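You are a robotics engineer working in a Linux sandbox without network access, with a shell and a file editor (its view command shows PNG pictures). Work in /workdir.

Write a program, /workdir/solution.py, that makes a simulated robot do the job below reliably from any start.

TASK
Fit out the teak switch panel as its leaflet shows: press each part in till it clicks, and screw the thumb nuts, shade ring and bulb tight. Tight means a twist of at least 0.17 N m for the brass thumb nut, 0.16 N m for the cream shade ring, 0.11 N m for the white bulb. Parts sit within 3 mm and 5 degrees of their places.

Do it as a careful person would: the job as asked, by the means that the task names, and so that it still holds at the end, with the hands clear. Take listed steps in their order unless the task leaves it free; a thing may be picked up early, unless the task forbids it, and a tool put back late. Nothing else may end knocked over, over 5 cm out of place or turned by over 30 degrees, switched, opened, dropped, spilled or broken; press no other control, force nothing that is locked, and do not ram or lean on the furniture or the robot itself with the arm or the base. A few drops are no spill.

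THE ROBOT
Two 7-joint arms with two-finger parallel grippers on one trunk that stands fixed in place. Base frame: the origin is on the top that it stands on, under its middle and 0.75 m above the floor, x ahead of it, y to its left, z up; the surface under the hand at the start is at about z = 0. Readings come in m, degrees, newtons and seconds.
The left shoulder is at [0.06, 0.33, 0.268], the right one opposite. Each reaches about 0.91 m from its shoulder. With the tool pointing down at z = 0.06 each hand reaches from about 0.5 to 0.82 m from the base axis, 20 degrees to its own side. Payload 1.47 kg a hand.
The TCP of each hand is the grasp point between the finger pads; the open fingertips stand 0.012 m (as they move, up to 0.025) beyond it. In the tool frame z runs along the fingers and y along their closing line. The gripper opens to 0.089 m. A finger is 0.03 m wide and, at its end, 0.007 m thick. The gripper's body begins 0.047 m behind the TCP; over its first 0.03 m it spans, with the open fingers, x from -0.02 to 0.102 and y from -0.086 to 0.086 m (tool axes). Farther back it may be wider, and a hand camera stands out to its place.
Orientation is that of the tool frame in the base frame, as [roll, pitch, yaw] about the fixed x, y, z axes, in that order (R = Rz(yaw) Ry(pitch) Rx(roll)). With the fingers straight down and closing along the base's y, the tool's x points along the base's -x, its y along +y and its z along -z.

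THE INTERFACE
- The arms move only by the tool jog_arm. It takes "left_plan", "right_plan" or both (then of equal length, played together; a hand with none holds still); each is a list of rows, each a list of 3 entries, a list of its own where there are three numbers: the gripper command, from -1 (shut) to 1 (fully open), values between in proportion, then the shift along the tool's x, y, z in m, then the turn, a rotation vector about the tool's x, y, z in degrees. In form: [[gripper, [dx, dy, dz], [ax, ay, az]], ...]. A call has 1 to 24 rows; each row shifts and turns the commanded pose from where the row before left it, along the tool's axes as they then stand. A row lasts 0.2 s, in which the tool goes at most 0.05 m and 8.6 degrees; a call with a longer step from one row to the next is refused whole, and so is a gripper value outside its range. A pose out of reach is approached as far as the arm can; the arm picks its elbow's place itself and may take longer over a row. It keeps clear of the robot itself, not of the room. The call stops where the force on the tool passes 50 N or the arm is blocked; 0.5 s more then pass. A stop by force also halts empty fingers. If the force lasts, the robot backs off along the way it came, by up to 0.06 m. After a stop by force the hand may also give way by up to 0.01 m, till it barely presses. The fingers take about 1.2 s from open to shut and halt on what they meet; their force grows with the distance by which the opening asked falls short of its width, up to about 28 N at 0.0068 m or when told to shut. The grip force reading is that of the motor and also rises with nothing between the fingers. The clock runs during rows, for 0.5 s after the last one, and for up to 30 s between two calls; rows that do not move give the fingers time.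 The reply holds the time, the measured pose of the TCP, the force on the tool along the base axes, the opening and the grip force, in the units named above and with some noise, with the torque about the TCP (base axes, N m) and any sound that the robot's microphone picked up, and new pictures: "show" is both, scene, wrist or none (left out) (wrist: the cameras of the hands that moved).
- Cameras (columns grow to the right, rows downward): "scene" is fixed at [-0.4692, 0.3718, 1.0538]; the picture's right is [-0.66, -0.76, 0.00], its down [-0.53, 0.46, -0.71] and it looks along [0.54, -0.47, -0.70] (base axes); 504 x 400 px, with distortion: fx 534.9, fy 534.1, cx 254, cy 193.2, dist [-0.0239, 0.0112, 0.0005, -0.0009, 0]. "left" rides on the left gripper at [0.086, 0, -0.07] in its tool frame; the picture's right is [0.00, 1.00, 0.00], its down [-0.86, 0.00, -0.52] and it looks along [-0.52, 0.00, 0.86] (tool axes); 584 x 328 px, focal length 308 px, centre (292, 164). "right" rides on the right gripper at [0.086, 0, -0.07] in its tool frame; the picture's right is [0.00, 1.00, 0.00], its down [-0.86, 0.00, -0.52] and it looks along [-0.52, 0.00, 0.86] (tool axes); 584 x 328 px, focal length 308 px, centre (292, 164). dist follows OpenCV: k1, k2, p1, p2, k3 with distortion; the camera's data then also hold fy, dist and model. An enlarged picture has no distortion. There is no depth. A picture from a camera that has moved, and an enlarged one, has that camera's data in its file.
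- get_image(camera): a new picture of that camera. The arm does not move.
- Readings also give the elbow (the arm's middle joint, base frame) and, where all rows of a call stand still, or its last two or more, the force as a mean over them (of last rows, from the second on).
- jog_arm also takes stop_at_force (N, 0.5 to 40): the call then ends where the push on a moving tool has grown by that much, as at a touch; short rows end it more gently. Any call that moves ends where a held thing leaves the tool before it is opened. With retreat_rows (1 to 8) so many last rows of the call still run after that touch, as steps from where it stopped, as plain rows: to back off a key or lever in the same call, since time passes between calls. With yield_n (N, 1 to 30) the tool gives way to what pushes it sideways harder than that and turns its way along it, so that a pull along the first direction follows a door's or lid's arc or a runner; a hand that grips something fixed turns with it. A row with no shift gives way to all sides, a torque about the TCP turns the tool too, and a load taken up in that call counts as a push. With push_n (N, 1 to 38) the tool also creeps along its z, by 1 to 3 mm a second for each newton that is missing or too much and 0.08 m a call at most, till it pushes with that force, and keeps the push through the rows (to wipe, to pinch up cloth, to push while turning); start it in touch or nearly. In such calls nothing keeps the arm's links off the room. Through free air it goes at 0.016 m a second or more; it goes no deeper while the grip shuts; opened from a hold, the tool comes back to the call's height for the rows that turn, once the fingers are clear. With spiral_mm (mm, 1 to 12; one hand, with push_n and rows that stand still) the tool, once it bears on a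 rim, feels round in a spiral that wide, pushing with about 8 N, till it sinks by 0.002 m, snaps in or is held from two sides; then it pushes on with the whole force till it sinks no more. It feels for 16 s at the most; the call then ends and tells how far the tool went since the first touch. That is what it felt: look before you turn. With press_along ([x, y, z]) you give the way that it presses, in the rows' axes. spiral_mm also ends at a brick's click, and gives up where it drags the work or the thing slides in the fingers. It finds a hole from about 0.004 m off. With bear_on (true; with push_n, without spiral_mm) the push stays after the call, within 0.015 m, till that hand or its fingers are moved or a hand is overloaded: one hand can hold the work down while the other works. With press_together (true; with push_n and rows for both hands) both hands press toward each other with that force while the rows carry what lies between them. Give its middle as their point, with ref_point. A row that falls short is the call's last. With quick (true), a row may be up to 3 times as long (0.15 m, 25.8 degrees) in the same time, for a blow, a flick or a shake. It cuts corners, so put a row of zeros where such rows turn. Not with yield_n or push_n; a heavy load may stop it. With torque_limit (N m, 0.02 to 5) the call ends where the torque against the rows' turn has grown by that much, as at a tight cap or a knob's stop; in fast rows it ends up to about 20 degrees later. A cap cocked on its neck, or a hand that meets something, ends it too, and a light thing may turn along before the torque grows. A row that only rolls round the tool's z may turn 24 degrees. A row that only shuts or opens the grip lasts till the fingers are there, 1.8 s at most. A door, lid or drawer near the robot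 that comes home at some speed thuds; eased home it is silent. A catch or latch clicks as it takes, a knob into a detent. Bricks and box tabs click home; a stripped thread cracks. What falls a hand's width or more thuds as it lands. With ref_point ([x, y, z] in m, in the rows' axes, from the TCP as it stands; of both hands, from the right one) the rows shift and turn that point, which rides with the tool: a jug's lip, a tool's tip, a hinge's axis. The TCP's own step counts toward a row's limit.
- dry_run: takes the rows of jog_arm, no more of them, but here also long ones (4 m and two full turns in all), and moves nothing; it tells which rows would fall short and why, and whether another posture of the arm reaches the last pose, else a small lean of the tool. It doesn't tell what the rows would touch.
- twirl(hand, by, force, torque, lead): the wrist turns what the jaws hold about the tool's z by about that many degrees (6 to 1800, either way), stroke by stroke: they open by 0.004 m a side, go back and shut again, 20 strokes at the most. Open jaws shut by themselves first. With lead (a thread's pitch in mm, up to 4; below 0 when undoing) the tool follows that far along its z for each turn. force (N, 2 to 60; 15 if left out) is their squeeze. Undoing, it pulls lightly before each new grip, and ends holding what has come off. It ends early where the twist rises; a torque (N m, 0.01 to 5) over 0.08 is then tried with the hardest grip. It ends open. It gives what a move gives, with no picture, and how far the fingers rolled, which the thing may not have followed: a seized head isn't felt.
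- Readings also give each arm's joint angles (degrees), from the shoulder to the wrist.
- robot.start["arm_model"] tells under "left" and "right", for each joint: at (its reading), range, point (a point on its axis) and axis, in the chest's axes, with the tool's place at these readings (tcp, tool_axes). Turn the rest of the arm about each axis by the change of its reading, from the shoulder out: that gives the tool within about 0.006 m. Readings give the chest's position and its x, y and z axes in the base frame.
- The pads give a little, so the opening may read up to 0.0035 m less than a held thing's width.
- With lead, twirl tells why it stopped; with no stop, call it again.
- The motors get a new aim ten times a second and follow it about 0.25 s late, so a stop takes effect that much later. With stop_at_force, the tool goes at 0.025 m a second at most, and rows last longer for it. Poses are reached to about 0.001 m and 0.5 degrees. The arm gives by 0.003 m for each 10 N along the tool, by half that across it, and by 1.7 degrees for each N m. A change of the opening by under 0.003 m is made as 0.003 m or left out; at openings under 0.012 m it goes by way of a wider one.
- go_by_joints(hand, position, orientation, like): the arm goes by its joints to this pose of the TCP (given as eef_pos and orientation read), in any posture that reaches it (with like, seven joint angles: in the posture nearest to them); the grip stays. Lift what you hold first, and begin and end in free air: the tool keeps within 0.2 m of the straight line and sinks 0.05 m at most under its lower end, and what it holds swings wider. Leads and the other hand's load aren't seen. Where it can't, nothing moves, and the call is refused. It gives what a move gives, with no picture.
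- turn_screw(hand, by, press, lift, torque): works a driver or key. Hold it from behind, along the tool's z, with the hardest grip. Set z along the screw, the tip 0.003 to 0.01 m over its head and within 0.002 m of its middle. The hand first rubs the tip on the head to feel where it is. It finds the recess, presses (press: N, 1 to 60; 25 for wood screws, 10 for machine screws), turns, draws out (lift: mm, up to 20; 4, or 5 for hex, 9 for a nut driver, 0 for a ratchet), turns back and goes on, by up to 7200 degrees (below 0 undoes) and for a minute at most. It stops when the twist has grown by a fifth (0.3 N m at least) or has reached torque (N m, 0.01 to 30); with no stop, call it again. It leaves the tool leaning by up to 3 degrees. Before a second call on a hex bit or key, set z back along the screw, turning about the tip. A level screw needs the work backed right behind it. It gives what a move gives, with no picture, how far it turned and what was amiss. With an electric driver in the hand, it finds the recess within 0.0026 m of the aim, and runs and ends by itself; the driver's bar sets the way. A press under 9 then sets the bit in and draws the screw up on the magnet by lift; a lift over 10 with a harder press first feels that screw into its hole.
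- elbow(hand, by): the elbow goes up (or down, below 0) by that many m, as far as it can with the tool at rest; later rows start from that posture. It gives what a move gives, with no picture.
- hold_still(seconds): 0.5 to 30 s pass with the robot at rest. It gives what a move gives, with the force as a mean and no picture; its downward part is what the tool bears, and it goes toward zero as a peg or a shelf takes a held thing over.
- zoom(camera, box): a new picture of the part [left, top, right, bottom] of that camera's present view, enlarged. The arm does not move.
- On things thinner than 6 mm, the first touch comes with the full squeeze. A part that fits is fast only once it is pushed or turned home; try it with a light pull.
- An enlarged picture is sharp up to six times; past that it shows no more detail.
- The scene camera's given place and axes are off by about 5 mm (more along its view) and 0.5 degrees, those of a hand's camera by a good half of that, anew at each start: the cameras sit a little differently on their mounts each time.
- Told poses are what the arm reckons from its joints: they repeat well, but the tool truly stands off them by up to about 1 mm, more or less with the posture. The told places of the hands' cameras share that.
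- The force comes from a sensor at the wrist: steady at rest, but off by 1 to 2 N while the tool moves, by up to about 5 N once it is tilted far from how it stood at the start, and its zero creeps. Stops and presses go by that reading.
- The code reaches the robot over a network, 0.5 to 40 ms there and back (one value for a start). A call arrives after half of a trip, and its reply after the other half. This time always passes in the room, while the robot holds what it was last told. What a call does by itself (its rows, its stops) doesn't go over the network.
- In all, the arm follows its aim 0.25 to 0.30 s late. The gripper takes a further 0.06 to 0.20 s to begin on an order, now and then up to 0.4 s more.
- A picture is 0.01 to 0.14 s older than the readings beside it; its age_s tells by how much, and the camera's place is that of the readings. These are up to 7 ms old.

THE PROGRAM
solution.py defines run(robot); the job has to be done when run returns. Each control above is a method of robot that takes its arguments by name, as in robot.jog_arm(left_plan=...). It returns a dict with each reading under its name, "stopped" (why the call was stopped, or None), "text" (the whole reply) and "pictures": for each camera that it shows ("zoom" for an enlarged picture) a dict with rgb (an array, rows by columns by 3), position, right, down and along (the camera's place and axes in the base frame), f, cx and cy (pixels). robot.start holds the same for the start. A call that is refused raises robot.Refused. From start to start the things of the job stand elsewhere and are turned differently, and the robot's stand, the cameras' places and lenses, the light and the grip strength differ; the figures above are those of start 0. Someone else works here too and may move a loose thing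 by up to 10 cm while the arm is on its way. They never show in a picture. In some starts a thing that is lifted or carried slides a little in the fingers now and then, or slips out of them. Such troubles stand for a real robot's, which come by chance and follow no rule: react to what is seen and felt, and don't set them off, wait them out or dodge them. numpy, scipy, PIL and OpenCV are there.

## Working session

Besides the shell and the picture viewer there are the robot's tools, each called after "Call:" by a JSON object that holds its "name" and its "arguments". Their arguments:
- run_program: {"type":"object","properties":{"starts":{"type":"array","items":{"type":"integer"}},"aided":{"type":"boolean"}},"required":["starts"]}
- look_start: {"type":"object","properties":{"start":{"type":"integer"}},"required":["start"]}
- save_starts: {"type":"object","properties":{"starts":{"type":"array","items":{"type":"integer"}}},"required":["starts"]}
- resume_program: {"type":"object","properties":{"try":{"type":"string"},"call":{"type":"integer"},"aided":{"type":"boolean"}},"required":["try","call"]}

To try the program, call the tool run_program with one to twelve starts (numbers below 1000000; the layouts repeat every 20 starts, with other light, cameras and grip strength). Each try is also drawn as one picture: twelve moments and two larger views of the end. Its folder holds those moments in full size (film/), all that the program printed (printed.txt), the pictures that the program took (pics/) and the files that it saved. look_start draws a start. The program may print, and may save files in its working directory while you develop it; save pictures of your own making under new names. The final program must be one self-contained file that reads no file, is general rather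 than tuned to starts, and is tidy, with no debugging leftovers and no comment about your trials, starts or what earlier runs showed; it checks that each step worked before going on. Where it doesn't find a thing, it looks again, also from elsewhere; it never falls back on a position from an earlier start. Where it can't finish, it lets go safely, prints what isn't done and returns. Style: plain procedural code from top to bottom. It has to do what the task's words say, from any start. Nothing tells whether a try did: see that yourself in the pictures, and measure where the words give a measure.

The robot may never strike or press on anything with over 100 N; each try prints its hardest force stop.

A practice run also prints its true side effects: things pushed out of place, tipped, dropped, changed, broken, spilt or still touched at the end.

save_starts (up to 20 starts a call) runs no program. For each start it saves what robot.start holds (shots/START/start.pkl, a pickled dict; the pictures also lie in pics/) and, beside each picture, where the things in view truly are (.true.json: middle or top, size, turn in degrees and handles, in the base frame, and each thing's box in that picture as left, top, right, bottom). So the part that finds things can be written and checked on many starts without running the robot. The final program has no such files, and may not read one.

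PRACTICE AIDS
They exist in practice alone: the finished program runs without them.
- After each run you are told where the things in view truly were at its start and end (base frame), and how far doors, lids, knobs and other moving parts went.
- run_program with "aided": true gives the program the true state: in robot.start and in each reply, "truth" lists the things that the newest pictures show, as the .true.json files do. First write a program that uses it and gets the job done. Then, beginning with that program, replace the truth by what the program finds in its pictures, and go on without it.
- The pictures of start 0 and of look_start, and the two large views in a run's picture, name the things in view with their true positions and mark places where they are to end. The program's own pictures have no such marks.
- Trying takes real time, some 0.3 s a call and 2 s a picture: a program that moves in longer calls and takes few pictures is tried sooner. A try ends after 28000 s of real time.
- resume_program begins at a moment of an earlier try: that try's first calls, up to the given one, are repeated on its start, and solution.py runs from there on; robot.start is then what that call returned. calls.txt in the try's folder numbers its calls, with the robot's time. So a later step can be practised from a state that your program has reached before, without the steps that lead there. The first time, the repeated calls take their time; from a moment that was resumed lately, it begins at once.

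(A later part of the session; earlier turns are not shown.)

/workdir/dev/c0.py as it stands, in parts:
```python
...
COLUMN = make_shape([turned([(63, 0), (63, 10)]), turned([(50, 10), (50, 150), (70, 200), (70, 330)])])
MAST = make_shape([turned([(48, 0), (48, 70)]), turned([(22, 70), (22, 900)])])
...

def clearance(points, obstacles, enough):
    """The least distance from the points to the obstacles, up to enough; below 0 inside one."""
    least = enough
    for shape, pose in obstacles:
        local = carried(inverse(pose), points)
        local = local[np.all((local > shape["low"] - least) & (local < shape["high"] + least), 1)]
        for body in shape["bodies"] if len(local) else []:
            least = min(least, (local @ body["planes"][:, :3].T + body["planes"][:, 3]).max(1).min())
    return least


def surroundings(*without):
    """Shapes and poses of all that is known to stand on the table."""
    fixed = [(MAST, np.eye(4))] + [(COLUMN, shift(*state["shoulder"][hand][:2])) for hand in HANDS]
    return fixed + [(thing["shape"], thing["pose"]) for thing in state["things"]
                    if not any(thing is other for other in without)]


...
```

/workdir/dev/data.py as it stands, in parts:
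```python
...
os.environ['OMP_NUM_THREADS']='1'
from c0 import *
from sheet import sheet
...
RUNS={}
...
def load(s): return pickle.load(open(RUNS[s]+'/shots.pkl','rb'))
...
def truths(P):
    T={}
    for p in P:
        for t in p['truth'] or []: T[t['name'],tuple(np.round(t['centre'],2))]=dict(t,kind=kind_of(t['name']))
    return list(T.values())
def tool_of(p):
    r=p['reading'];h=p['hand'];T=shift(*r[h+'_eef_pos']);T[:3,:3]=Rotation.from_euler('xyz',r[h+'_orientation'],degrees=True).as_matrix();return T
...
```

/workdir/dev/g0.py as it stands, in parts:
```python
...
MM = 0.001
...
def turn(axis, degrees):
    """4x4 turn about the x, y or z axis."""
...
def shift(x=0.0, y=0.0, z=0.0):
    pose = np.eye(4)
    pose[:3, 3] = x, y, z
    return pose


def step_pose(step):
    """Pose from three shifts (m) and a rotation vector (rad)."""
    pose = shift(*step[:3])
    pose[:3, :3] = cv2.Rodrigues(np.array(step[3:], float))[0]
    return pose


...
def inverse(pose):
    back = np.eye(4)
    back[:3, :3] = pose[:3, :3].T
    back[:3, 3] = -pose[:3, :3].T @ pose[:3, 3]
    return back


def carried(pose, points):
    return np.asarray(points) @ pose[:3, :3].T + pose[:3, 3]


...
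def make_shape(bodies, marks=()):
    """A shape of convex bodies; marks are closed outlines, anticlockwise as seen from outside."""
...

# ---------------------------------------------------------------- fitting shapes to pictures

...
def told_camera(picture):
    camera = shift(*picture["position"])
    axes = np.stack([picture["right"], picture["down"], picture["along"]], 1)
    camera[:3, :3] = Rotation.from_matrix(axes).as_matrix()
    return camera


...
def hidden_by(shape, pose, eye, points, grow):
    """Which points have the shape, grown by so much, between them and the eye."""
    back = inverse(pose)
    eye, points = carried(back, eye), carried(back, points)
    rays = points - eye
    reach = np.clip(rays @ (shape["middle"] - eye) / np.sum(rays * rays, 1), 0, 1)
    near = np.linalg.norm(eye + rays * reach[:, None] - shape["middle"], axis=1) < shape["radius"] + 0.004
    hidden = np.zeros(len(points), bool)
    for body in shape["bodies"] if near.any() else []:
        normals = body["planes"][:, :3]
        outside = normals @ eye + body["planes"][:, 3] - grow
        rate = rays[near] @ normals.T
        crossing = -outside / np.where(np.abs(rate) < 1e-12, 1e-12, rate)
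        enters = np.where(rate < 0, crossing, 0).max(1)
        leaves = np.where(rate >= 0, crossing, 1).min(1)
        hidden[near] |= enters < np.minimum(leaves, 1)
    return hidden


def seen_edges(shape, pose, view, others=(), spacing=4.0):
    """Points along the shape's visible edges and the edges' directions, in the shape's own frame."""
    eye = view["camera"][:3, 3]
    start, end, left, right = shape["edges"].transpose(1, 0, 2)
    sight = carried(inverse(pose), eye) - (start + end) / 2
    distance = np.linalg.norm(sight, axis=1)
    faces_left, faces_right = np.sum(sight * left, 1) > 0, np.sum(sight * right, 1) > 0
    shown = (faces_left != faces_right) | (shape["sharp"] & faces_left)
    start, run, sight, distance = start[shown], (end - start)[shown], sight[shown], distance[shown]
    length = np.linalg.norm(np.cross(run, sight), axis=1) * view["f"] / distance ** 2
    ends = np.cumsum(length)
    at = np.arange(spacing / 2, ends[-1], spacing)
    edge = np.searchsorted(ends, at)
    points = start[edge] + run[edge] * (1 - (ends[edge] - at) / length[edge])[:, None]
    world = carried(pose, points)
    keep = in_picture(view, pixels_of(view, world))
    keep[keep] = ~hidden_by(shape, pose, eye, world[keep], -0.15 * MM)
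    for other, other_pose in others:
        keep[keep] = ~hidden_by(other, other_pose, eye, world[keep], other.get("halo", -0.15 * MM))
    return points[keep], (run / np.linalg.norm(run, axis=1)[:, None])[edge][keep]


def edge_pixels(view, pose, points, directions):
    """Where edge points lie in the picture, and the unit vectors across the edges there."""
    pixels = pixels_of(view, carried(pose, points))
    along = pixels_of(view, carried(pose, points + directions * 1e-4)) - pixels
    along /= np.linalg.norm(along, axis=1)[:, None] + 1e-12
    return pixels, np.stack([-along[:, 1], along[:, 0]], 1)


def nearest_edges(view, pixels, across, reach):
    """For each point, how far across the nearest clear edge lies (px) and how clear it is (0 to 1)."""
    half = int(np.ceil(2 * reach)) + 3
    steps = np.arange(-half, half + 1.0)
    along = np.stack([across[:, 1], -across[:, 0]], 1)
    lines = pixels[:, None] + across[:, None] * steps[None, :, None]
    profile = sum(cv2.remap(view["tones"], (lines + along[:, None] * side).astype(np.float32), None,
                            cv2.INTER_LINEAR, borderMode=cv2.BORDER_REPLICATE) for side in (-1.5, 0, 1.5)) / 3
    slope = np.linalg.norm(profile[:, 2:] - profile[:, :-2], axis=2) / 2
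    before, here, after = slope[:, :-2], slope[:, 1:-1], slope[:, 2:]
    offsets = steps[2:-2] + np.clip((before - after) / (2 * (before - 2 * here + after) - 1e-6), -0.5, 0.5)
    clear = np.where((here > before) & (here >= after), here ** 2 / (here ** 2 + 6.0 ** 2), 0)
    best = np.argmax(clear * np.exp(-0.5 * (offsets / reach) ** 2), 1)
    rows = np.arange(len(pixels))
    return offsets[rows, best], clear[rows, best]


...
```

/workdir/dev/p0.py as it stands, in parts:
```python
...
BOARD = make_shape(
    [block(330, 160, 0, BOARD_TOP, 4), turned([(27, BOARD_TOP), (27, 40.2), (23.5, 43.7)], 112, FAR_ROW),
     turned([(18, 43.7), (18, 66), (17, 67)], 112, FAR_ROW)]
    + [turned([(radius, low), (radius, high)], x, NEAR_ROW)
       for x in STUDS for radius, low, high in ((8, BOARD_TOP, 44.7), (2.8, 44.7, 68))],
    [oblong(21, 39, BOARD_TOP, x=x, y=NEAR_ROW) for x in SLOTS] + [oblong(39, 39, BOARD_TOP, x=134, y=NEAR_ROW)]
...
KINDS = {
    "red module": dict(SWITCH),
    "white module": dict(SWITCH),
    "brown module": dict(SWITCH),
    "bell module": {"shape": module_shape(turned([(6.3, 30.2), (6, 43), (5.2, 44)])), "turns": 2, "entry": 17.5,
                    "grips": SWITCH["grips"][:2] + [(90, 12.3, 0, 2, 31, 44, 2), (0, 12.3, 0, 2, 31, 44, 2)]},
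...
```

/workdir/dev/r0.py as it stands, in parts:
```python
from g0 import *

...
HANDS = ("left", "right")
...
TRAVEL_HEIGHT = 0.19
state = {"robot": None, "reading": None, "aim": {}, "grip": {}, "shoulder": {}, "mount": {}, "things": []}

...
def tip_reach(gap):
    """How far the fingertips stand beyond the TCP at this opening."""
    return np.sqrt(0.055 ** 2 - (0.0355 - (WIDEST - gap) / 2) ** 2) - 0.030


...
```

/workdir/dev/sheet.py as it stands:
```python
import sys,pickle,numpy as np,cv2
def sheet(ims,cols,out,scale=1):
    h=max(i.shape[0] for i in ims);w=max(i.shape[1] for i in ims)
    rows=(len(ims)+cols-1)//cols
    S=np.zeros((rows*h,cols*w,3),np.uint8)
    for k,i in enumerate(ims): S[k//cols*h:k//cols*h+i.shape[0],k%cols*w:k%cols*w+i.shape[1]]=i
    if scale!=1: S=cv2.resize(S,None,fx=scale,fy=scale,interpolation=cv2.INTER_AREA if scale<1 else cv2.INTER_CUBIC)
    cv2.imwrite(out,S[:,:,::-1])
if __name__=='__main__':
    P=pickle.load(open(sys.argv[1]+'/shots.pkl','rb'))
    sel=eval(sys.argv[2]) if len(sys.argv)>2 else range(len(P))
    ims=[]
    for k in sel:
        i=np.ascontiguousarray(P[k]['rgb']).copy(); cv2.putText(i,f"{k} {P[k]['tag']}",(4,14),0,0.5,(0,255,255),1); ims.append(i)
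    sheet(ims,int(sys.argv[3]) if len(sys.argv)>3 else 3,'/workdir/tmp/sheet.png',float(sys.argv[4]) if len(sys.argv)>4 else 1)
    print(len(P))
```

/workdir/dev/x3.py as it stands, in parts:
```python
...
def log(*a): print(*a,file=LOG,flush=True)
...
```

View /workdir/tmp/sheet.png

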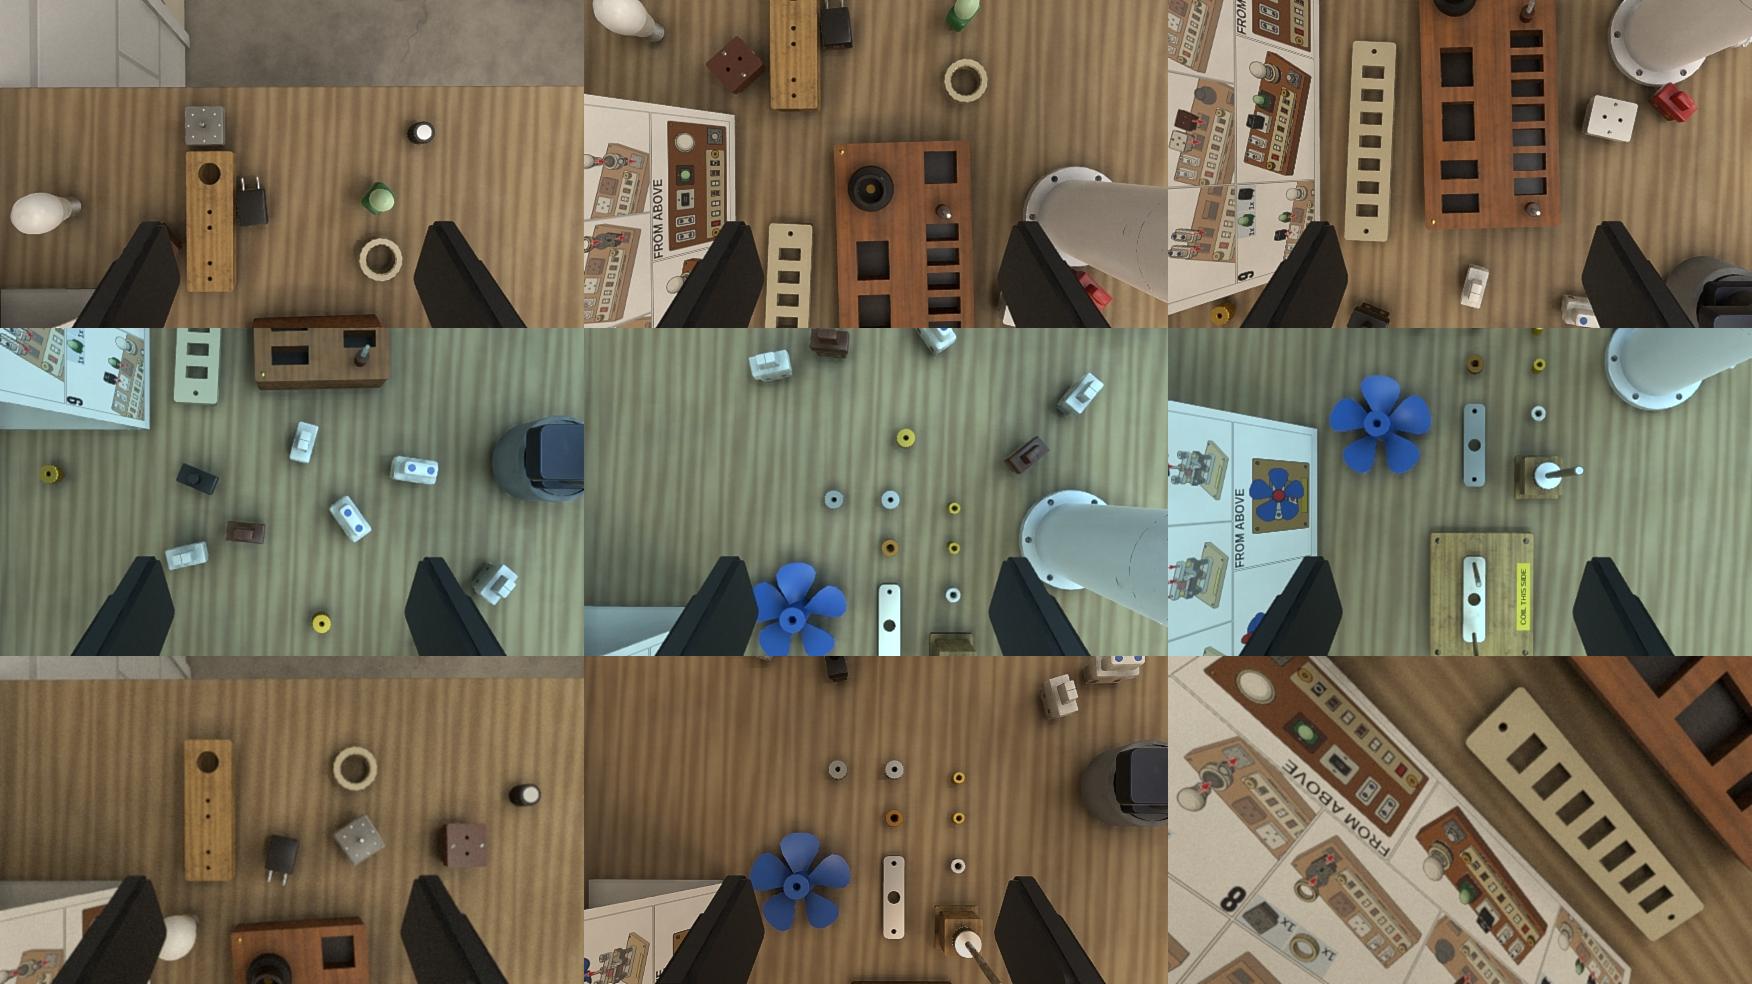

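View /workdir/tmp/a.png

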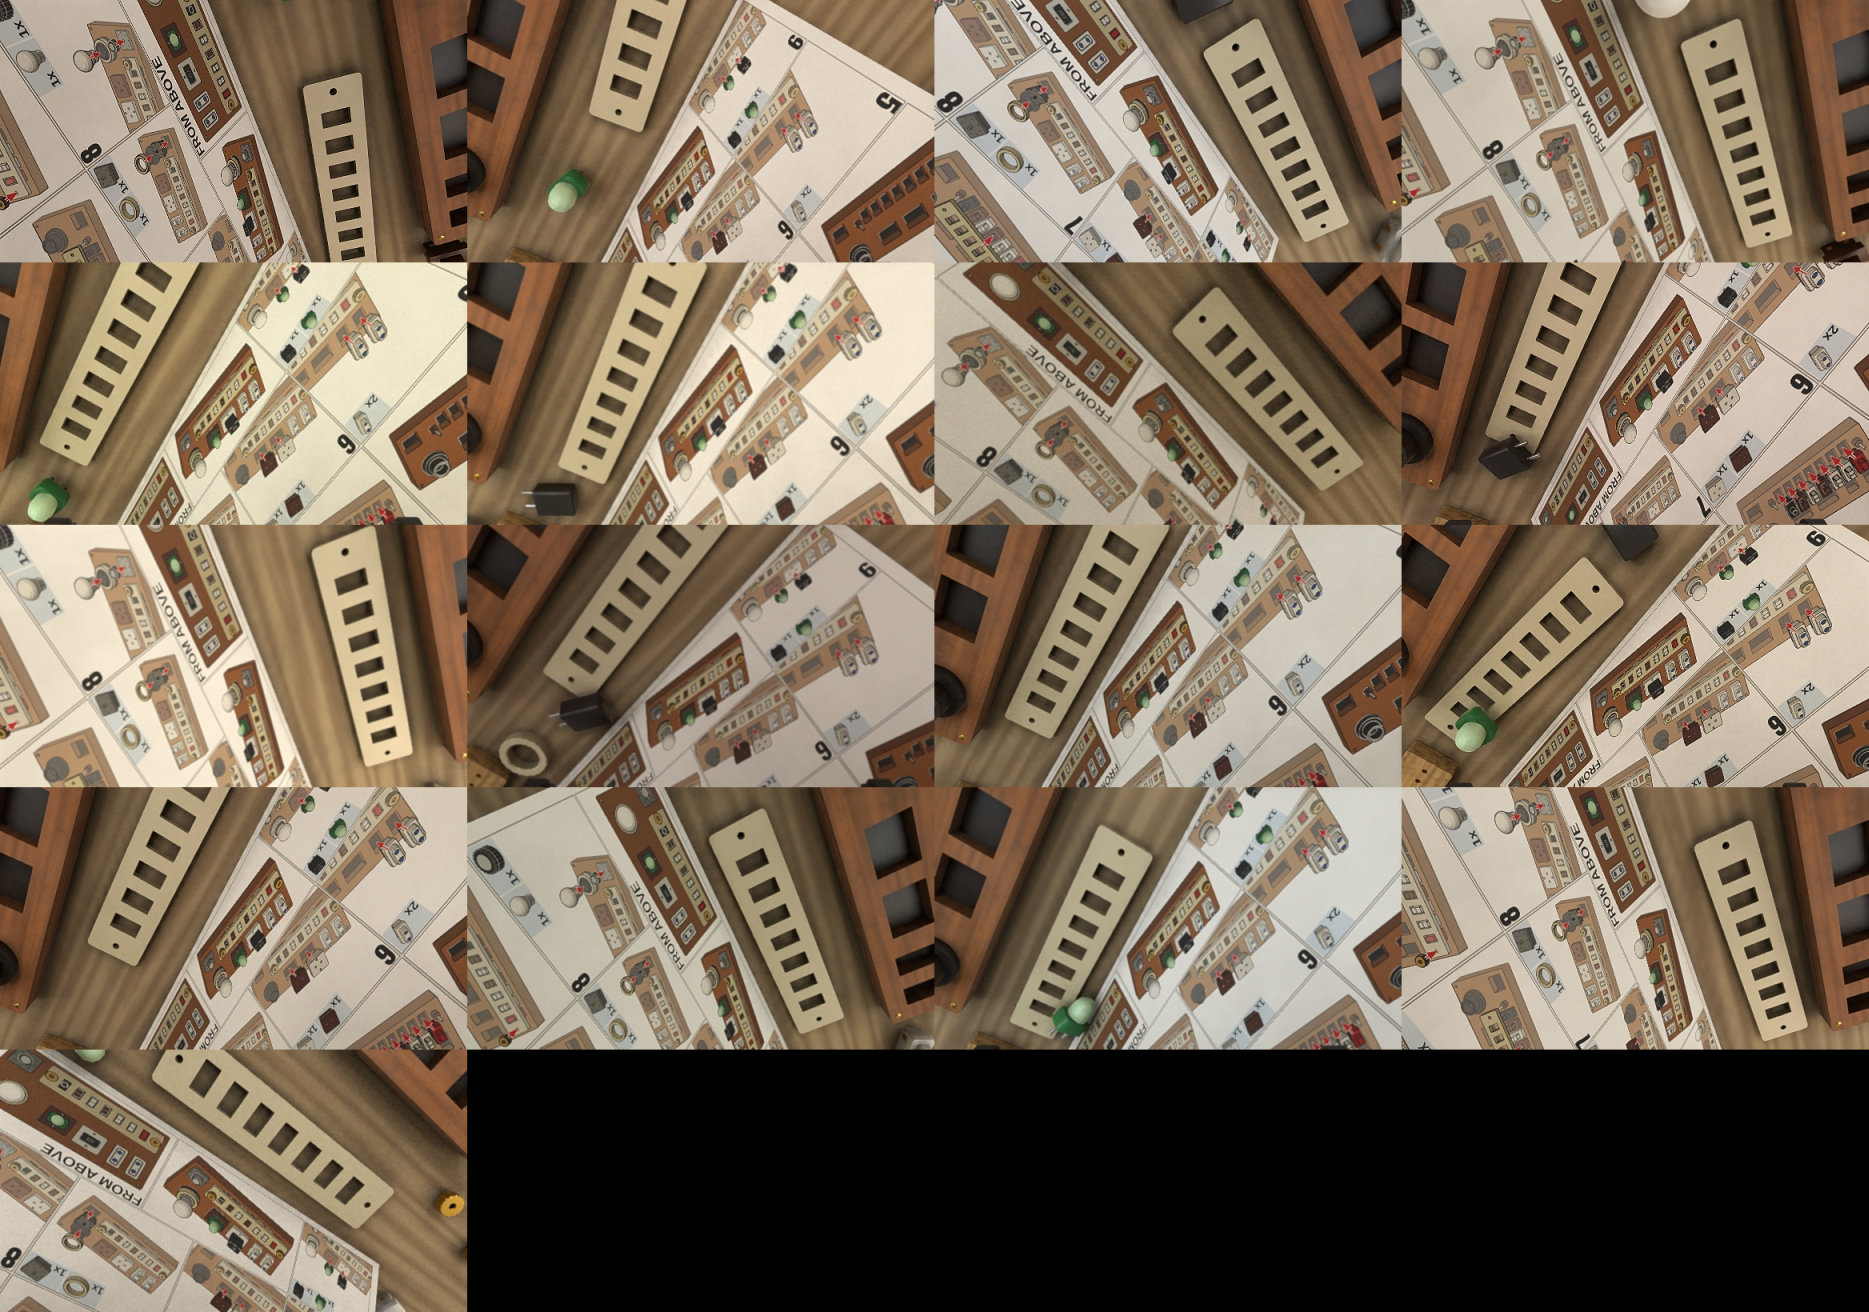

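```bash
cd /workdir/dev; python3 - <<'E'
s=open('g0.py').read()
i=s.index('# ---------------------------------------------------------------- fitting shapes to pictures')
open('g1.py','w').write(s[:i].rstrip()+'\n')
E
sed -i 's/from g0 import/from g1 import/' r0.py
cat > v0.py <<'E'
from c0 import *

# ---------------------------------------------------------------- pictures


def told_camera(picture):
    camera = shift(*picture["position"])
    axes = np.stack([picture["right"], picture["down"], picture["along"]], 1)
    camera[:3, :3] = Rotation.from_matrix(axes).as_matrix()
    return camera


def pixels_of(view, points):
    local = carried(inverse(view["camera"]), points)
    return view["centre"] + view["f"] * local[..., :2] / np.maximum(local[..., 2:], 1e-3)


def places_of(view, pixels, height):
    """Where the rays through these pixels meet the level plane at that height."""
    rays = (np.asarray(pixels) - view["centre"]) / view["f"] @ view["camera"][:3, :2].T + view["camera"][:3, 2]
    eye = view["camera"][:3, 3]
    return eye + rays * (height - eye[2]) / np.minimum(rays[..., 2:], -0.01)


def in_picture(view, pixels, margin=3):
    return np.all((pixels > margin) & (pixels < np.array(view["tones"].shape[1::-1]) - 1 - margin), -1)


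def silhouette(view, shape, pose):
    mask = np.zeros(view["tones"].shape[:2], np.uint8)
    for body in shape["bodies"]:
        points = carried(pose, body["points"])
        points = points[carried(inverse(view["camera"]), points)[:, 2] > 0.01]
        if len(points) > 2:
            corners = np.clip(pixels_of(view, points), -4000, 4000) * 8
            cv2.fillConvexPoly(mask, cv2.convexHull(corners.astype(np.int32)), 1, shift=3)
    return mask


def grown(mask, pixels):
    size = 2 * int(abs(pixels)) + 1
    return (cv2.dilate if pixels > 0 else cv2.erode)(mask.astype(np.uint8), np.ones((size, size), np.uint8)) > 0


def make_view(picture, hand, tool, gap):
    """A picture with its camera, what of the robot stands in it, and its tints: how much lighter, warmer and greener
    than the table each pixel is."""
    rgb = picture["rgb"].astype(np.float32)
    state["mount"].setdefault(hand, inverse(tool) @ told_camera(picture))
    view = {"tones": cv2.GaussianBlur(np.sqrt(rgb + 4) * 16, (0, 0), 0.8), "hand": hand, "tool": tool,
            "camera": tool @ state["mount"][hand], "f": picture["f"],
            "centre": np.array([picture["cx"], picture["cy"]]) - 0.5, "robot": [(finger_shape(gap), tool)] + trunk()}
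    view["rgb"] = picture["rgb"]  # DEV
    view["open"] = ~grown(sum(silhouette(view, *item) for item in view["robot"]), 2)
    mixes = np.array([[1 / 3, 1 / 3, 1 / 3], [1, 0, -1], [-0.5, 1, -0.5]], np.float32)
    tints = np.log(cv2.GaussianBlur(rgb, (0, 0), 0.8) + 6) @ mixes.T
    samples = tints[::3, ::3][view["open"][::3, ::3]]
    table = state["table tint"].get(hand, np.median(samples, 0))
    for _ in range(4):
        alike = np.sum(((samples - table) / [0.5, 0.14, 0.035]) ** 2, 1) < 1
        if alike.mean() > 0.08:
            table = np.median(samples[alike], 0)
    state["table tint"].setdefault(hand, table)
    view["tints"] = tints - table.astype(np.float32)
    view["table"] = table  # DEV
    return view


# ---------------------------------------------------------------- fitting shapes to pictures


def hidden_by(shape, pose, eye, points, grow):
    """Which points have the shape, grown by so much, between them and the eye."""
    back = inverse(pose)
    eye, points = carried(back, eye), carried(back, points)
    rays = points - eye
    reach = np.clip(rays @ (shape["middle"] - eye) / np.sum(rays * rays, 1), 0, 1)
    near = np.linalg.norm(eye + rays * reach[:, None] - shape["middle"], axis=1) < shape["radius"] + 0.004
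    hidden = np.zeros(len(points), bool)
    for body in shape["bodies"] if near.any() else []:
        normals = body["planes"][:, :3]
        outside = normals @ eye + body["planes"][:, 3] - grow
        rate = rays[near] @ normals.T
        crossing = -outside / np.where(np.abs(rate) < 1e-12, 1e-12, rate)
        enters = np.where(rate < 0, crossing, 0).max(1)
        leaves = np.where(rate >= 0, crossing, 1).min(1)
        hidden[near] |= enters < np.minimum(leaves, 1)
    return hidden


def seen_edges(shape, pose, view, others=(), spacing=4.0):
    """Points along the shape's visible edges and the edges' directions, in the shape's own frame."""
    eye = view["camera"][:3, 3]
    start, end, left, right = shape["edges"].transpose(1, 0, 2)
    sight = carried(inverse(pose), eye) - (start + end) / 2
    distance = np.linalg.norm(sight, axis=1)
    faces_left, faces_right = np.sum(sight * left, 1) > 0, np.sum(sight * right, 1) > 0
    shown = (faces_left != faces_right) | (shape["sharp"] & faces_left)
    start, run, sight, distance = start[shown], (end - start)[shown], sight[shown], distance[shown]
    length = np.linalg.norm(np.cross(run, sight), axis=1) * view["f"] / distance ** 2
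    ends = np.cumsum(length)
    at = np.arange(spacing / 2, length.sum(), spacing)
    edge = np.searchsorted(ends, at)
    points = start[edge] + run[edge] * (1 - (ends[edge] - at) / length[edge])[:, None]
    world = carried(pose, points)
    keep = in_picture(view, pixels_of(view, world))
    for other, other_pose in [(shape, pose), *others]:
        if keep.any():
            keep[keep] = ~hidden_by(other, other_pose, eye, world[keep], other.get("halo", -0.15 * MM))
    return points[keep], (run / np.linalg.norm(run, axis=1)[:, None])[edge][keep]


def edge_pixels(view, pose, points, directions):
    """Where edge points lie in the picture, and the unit vectors across the edges there."""
    pixels = pixels_of(view, carried(pose, points))
    along = pixels_of(view, carried(pose, points + directions * 1e-4)) - pixels
    along /= np.linalg.norm(along, axis=1)[:, None] + 1e-12
    return pixels, np.stack([-along[:, 1], along[:, 0]], 1)


def nearest_edges(view, pixels, across, reach):
    """For each point, how far across the nearest clear edge lies (px) and how clear it is (0 to 1)."""
    half = int(np.ceil(2 * reach)) + 3
    steps = np.arange(-half, half + 1.0)
    along = np.stack([across[:, 1], -across[:, 0]], 1)
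    lines = pixels[:, None] + across[:, None] * steps[None, :, None]
    profile = sum(cv2.remap(view["tones"], (lines + along[:, None] * side).astype(np.float32), None,
                            cv2.INTER_LINEAR, borderMode=cv2.BORDER_REPLICATE) for side in (-1.5, 0, 1.5)) / 3
    slope = np.linalg.norm(profile[:, 2:] - profile[:, :-2], axis=2) / 2
    before, here, after = slope[:, :-2], slope[:, 1:-1], slope[:, 2:]
    offsets = steps[2:-2] + np.clip((before - after) / (2 * (before - 2 * here + after) - 1e-6), -0.5, 0.5)
    clear = np.where((here > before) & (here >= after), here ** 2 / (here ** 2 + 6.0 ** 2), 0)
    best = np.argmax(clear * np.exp(-0.5 * (offsets / reach) ** 2), 1)
    rows = np.arange(len(pixels))
    return offsets[rows, best], clear[rows, best]


def fit_edges(sights, arrange, count, reaches):
    """Finds the count amounts (1 is a likely size) for which arrange(amounts) lays all edges on those in the pictures.

    A sight is a shape, a view and what may hide it; arrange gives for each its pose as seen from the view's camera.
    Returns the amounts, the share of the edges that the pictures show, and the number of edge points.
    """
    amounts = np.zeros(count)
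    for number, reach in enumerate(reaches):
        poses = arrange(amounts)
        if number % 2 == 0:
            edges = [seen_edges(shape, pose, view, others) for (shape, view, others), pose in zip(sights, poses)]
        nudged = [arrange(amounts + 1e-3 * unit) for unit in np.eye(count)]
        rows = []
        for k, ((_, view, _), (points, directions)) in enumerate(zip(sights, edges)):
            if len(points) > 3:
                pixels, across = edge_pixels(view, poses[k], points, directions)
                rates = [np.sum((pixels_of(view, carried(moved[k], points)) - pixels) * across, 1) * 1e3 for moved in nudged]
                rows.append(np.stack([*nearest_edges(view, pixels, across, reach), *rates], 1))
        if not rows:
            return amounts, 0.0, 0
        rows = np.vstack(rows)
        offsets, clear, rates = rows[:, 0], rows[:, 1], rows[:, 2:]
        change = np.zeros(count)
        for _ in range(3):
            weights = 0.5 * clear / (1 + ((offsets - rates @ change) / (0.6 * reach)) ** 2) ** 2 / reach ** 2
            change = np.linalg.solve(rates.T @ (rates * weights[:, None]) + np.eye(count),
                                     rates.T @ (weights * offsets) - amounts)
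        amounts = amounts + change
    return amounts, np.mean(clear * np.exp(-0.5 * (offsets / 1.5) ** 2)), len(rows)


def free_pose(shape, pose, spread, axes=np.eye(4)):
    """A function from amounts to poses. spread is how far the pose may be off in three shifts (mm) and three turns
    (degrees), about the shape's middle and along the axes; there is an amount for each that isn't 0."""
    steps = np.diag(np.array(spread) * np.repeat([MM, np.pi / 180], 3))[np.array(spread) > 0]
    frame = shift(*carried(pose, shape["middle"]))
    frame[:3, :3] = axes[:3, :3]
    inside = inverse(frame) @ pose
    return lambda amounts: frame @ step_pose(amounts @ steps) @ inside


def fit_shape(shape, pose, views, spread, others=(), reaches=(4, 3, 2, 1.5, 1, 1), axes=np.eye(4)):
    """Moves a shape onto the edges in some views. Returns its pose, the share of its edges shown, and their number."""
    posed = free_pose(shape, pose, spread, axes)
    amounts, share, number = fit_edges([(shape, view, [*view["robot"], *others]) for view in views],
                                       lambda amounts: [posed(amounts)] * len(views), np.count_nonzero(spread), reaches)
    return posed(amounts), share, number
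E
python3 - <<'E'
s=open('/workdir/dev/c0.py').read()
s=s.replace('''def clearance(points''','''def finger_shape(gap):
    """Both fingers as they stand in the hand's own pictures."""
    outline = [(gap / MM / 2 + y, tip_reach(gap) / MM + z) for y, z in ((0, 0), (7, 0), (0, -62), (21, -62))]
    return dict(make_shape([np.array([[x, side * y, z] for x in (-16, 16) for y, z in outline]) * MM
                            for side in (1, -1)]), halo=MM)


def trunk():
    return [(MAST, np.eye(4))] + [(COLUMN, shift(*state["shoulder"][hand][:2])) for hand in HANDS]


def clearance(points''')
s=s.replace('''    fixed = [(MAST, np.eye(4))] + [(COLUMN, shift(*state["shoulder"][hand][:2])) for hand in HANDS]
    return fixed + [(thing["shape"], thing["pose"]) for thing in state["things"]
                    if not''','''    return trunk() + [(thing["shape"], thing["pose"]) for thing in state["things"]
                      if not''')
open('/workdir/dev/c0.py','w').write(s)
s=open('/workdir/dev/r0.py').read()
s=s.replace('"things": []}','"things": [],\n         "table tint": {}}')
open('/workdir/dev/r0.py','w').write(s)
s=open('/workdir/dev/data.py').read()
s=s.replace('from c0 import','from v0 import')
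s+='''
def views_of(s,tag='survey'):
    P=load(s); state['mount'].clear(); state['table tint'].clear()
    P=sorted([p for p in P if tag in p['tag']],key=lambda p:abs(p['position'][1]))
    return [make_view(p,p['hand'],tool_of(p),p['reading'][p['hand']+'_finger_gap']) for p in P],truths(P)
'''
open('/workdir/dev/data.py','w').write(s)
E
cat > /tmp/a.py <<'E'
import sys; sys.path.insert(0,'/workdir/dev')
from data import *
import collections
C=collections.defaultdict(list); SH=collections.defaultdict(list)
for s in sorted(RUNS):
    V,T=views_of(s)
    if s in(0,8,16,24): print(s,[np.round(v['table'],2).tolist() for v in V])
    for v in V:
        for t in T:
            sh=BOARD if t['kind']=='board' else KINDS[t['kind']]['shape']
            if t['tilt']>3: continue
            px=pixels_of(v,np.array(t['centre']))
            if not in_picture(v,px,28) or not v['open'][int(px[1]),int(px[0])]: continue
            P=shift(*t['centre'])@turn('z',t['yaw'])@shift(z=-sh['middle'][2])
            P,share,n=fit_shape(sh,P,[v],[4,4,1,0,0,2])
            m=grown(silhouette(v,sh,P),-1)&v['open']
            if m.sum()>30: C[t['kind']].append(v['tints'][m][::max(1,m.sum()//100)]); SH[t['kind']].append(share)
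    if s==16:
        ims=[]
        for v in V[:6]:
            im=v['rgb'].copy(); im[~v['open']&grown(v['open'],1)]=(255,0,255); ims.append(im)
        sheet(ims,3,'/workdir/tmp/sheet.png')
for k in C:
    A=np.vstack(C[k]); print(f'{k:14s}',len(C[k]),'share',np.percentile(SH[k],[0,10,50]).round(2),*[np.percentile(A[:,j],[3,15,50,85,97]).round(2) for j in range(3)])
E
python3 /tmp/a.py
```

```text
0 [[4.710000038146973, 0.47999998927116394, 0.05000000074505806], [4.659999847412109, 0.5099999904632568, 0.05000000074505806], [4.840000152587891, 0.47999998927116394, 0.05000000074505806], [4.5, 0.5099999904632568, 0.05000000074505806], [4.869999885559082, 0.5, 0.05999999865889549], [4.679999828338623, 0.5, 0.05000000074505806], [4.550000190734863, 0.5, 0.05000000074505806]]
8 [[4.699999809265137, 0.5099999904632568, 0.05000000074505806], [4.630000114440918, 0.38999998569488525, 0.05000000074505806], [4.739999771118164, 0.5299999713897705, 0.05000000074505806], [4.75, 0.38999998569488525, 0.05999999865889549], [4.639999866485596, 0.5400000214576721, 0.05000000074505806], [4.730000019073486, 0.3799999952316284, 0.05999999865889549], [4.630000114440918, 0.38999998569488525, 0.05000000074505806]]
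16 [[4.769999980926514, 0.10999999940395355, 0.11999999731779099], [4.679999828338623, 0.47999998927116394, 0.05000000074505806], [4.829999923706055, 0.10999999940395355, 0.11999999731779099], [4.610000133514404, 0.47999998927116394, 0.05999999865889549], [4.760000228881836, 0.12999999523162842, 0.11999999731779099], [4.679999828338623, 0.47999998927116394, 0.05999999865889549], [4.630000114440918, 0.47999998927116394, 0.05999999865889549]]
24 [[4.730000019073486, 0.46000000834465027, 0.05999999865889549], [4.639999866485596, 0.44999998807907104, 0.05999999865889549], [4.730000019073486, 0.49000000953674316, 0.05999999865889549], [4.630000114440918, 0.46000000834465027, 0.05999999865889549], [4.71999979019165, 0.49000000953674316, 0.05999999865889549], [4.710000038146973, 0.46000000834465027, 0.05999999865889549], [4.639999866485596, 0.44999998807907104, 0.05999999865889549]]
red module     25 share [0.35 0.46 0.59] [-1.23 -0.9  -0.42 -0.09  0.08] [0.07 0.24 0.57 0.86 1.21] [-0.62 -0.55 -0.44 -0.31 -0.06]
white module   87 share [0.33 0.49 0.71] [-0.38  0.01  0.43  0.59  0.67] [-0.4  -0.38 -0.35 -0.24 -0.06] [-0.05 -0.04 -0.04 -0.03 -0.01]
bell module    24 share [0.4  0.52 0.71] [-1.38 -0.96 -0.65 -0.28 -0.12] [-0.45 -0.43 -0.34 -0.12  0.07] [-0.07 -0.06 -0.05 -0.02  0.01]
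thumb nut      56 share [0.29 0.47 0.75] [-1.03 -0.5  -0.12  0.35  0.6 ] [-0.02  0.22  0.54  0.69  1.05] [0.   0.14 0.22 0.26 0.33]
fuse carrier   62 share [0.36 0.54 0.74] [-0.23  0.05  0.4   0.6   0.68] [-0.97 -0.43 -0.35 -0.26 -0.11] [-0.13 -0.05 -0.04 -0.03 -0.02]
cover strip    36 share [0.78 0.81 0.88] [-0.72 -0.47  0.36  0.44  0.48] [-0.19 -0.16 -0.14 -0.04  0.03] [-0.01  0.    0.01  0.02  0.03]
brown module   54 share [0.36 0.47 0.61] [-1.31 -0.96 -0.56 -0.23 -0.07] [-0.24 -0.12  0.08  0.29  0.52] [-0.15 -0.13 -0.11 -0.05 -0.  ]
board          33 share [0.7  0.75 0.81] [-1.42 -0.92 -0.23 -0.11 -0.03] [-0.39 -0.2   0.29  0.36  0.44] [-0.09 -0.07 -0.06 -0.05 -0.03]
white socket   31 share [0.43 0.61 0.84] [-0.17  0.52  0.64  0.68  0.73] [-0.4  -0.39 -0.35 -0.33 -0.18] [-0.05 -0.04 -0.04 -0.04 -0.02]
brown socket   28 share [0.32 0.5  0.69] [-1.13 -0.59 -0.44 -0.09  0.03] [-0.21 -0.15  0.06  0.26  0.38] [-0.15 -0.14 -0.13 -0.1  -0.03]
night light    13 share [0.42 0.5  0.77] [-0.83 -0.56  0.22  0.51  0.62] [-0.5  -0.39 -0.34 -0.24 -0.1 ] [0.07 0.11 0.13 0.36 0.5 ]
knob           1 share [0.78 0.78 0.78] [-1.44 -1.15 -0.06  0.75  0.75] [-0.41 -0.4  -0.39 -0.06  0.03] [-0.05 -0.05 -0.05 -0.02  0.01]
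regulator      10 share [0.41 0.56 0.6 ] [-0.59  0.01  0.13  0.27  0.37] [-0.4  -0.38 -0.34 -0.31 -0.13] [-0.05 -0.04 -0.04 -0.03 -0.02]
shade ring     1 share [0.95 0.95 0.95] [-0.98 -0.57  0.06  0.51  0.51] [-0.21 -0.19 -0.11 -0.02  0.04] [-0.02 -0.01 -0.    0.01  0.02]
```

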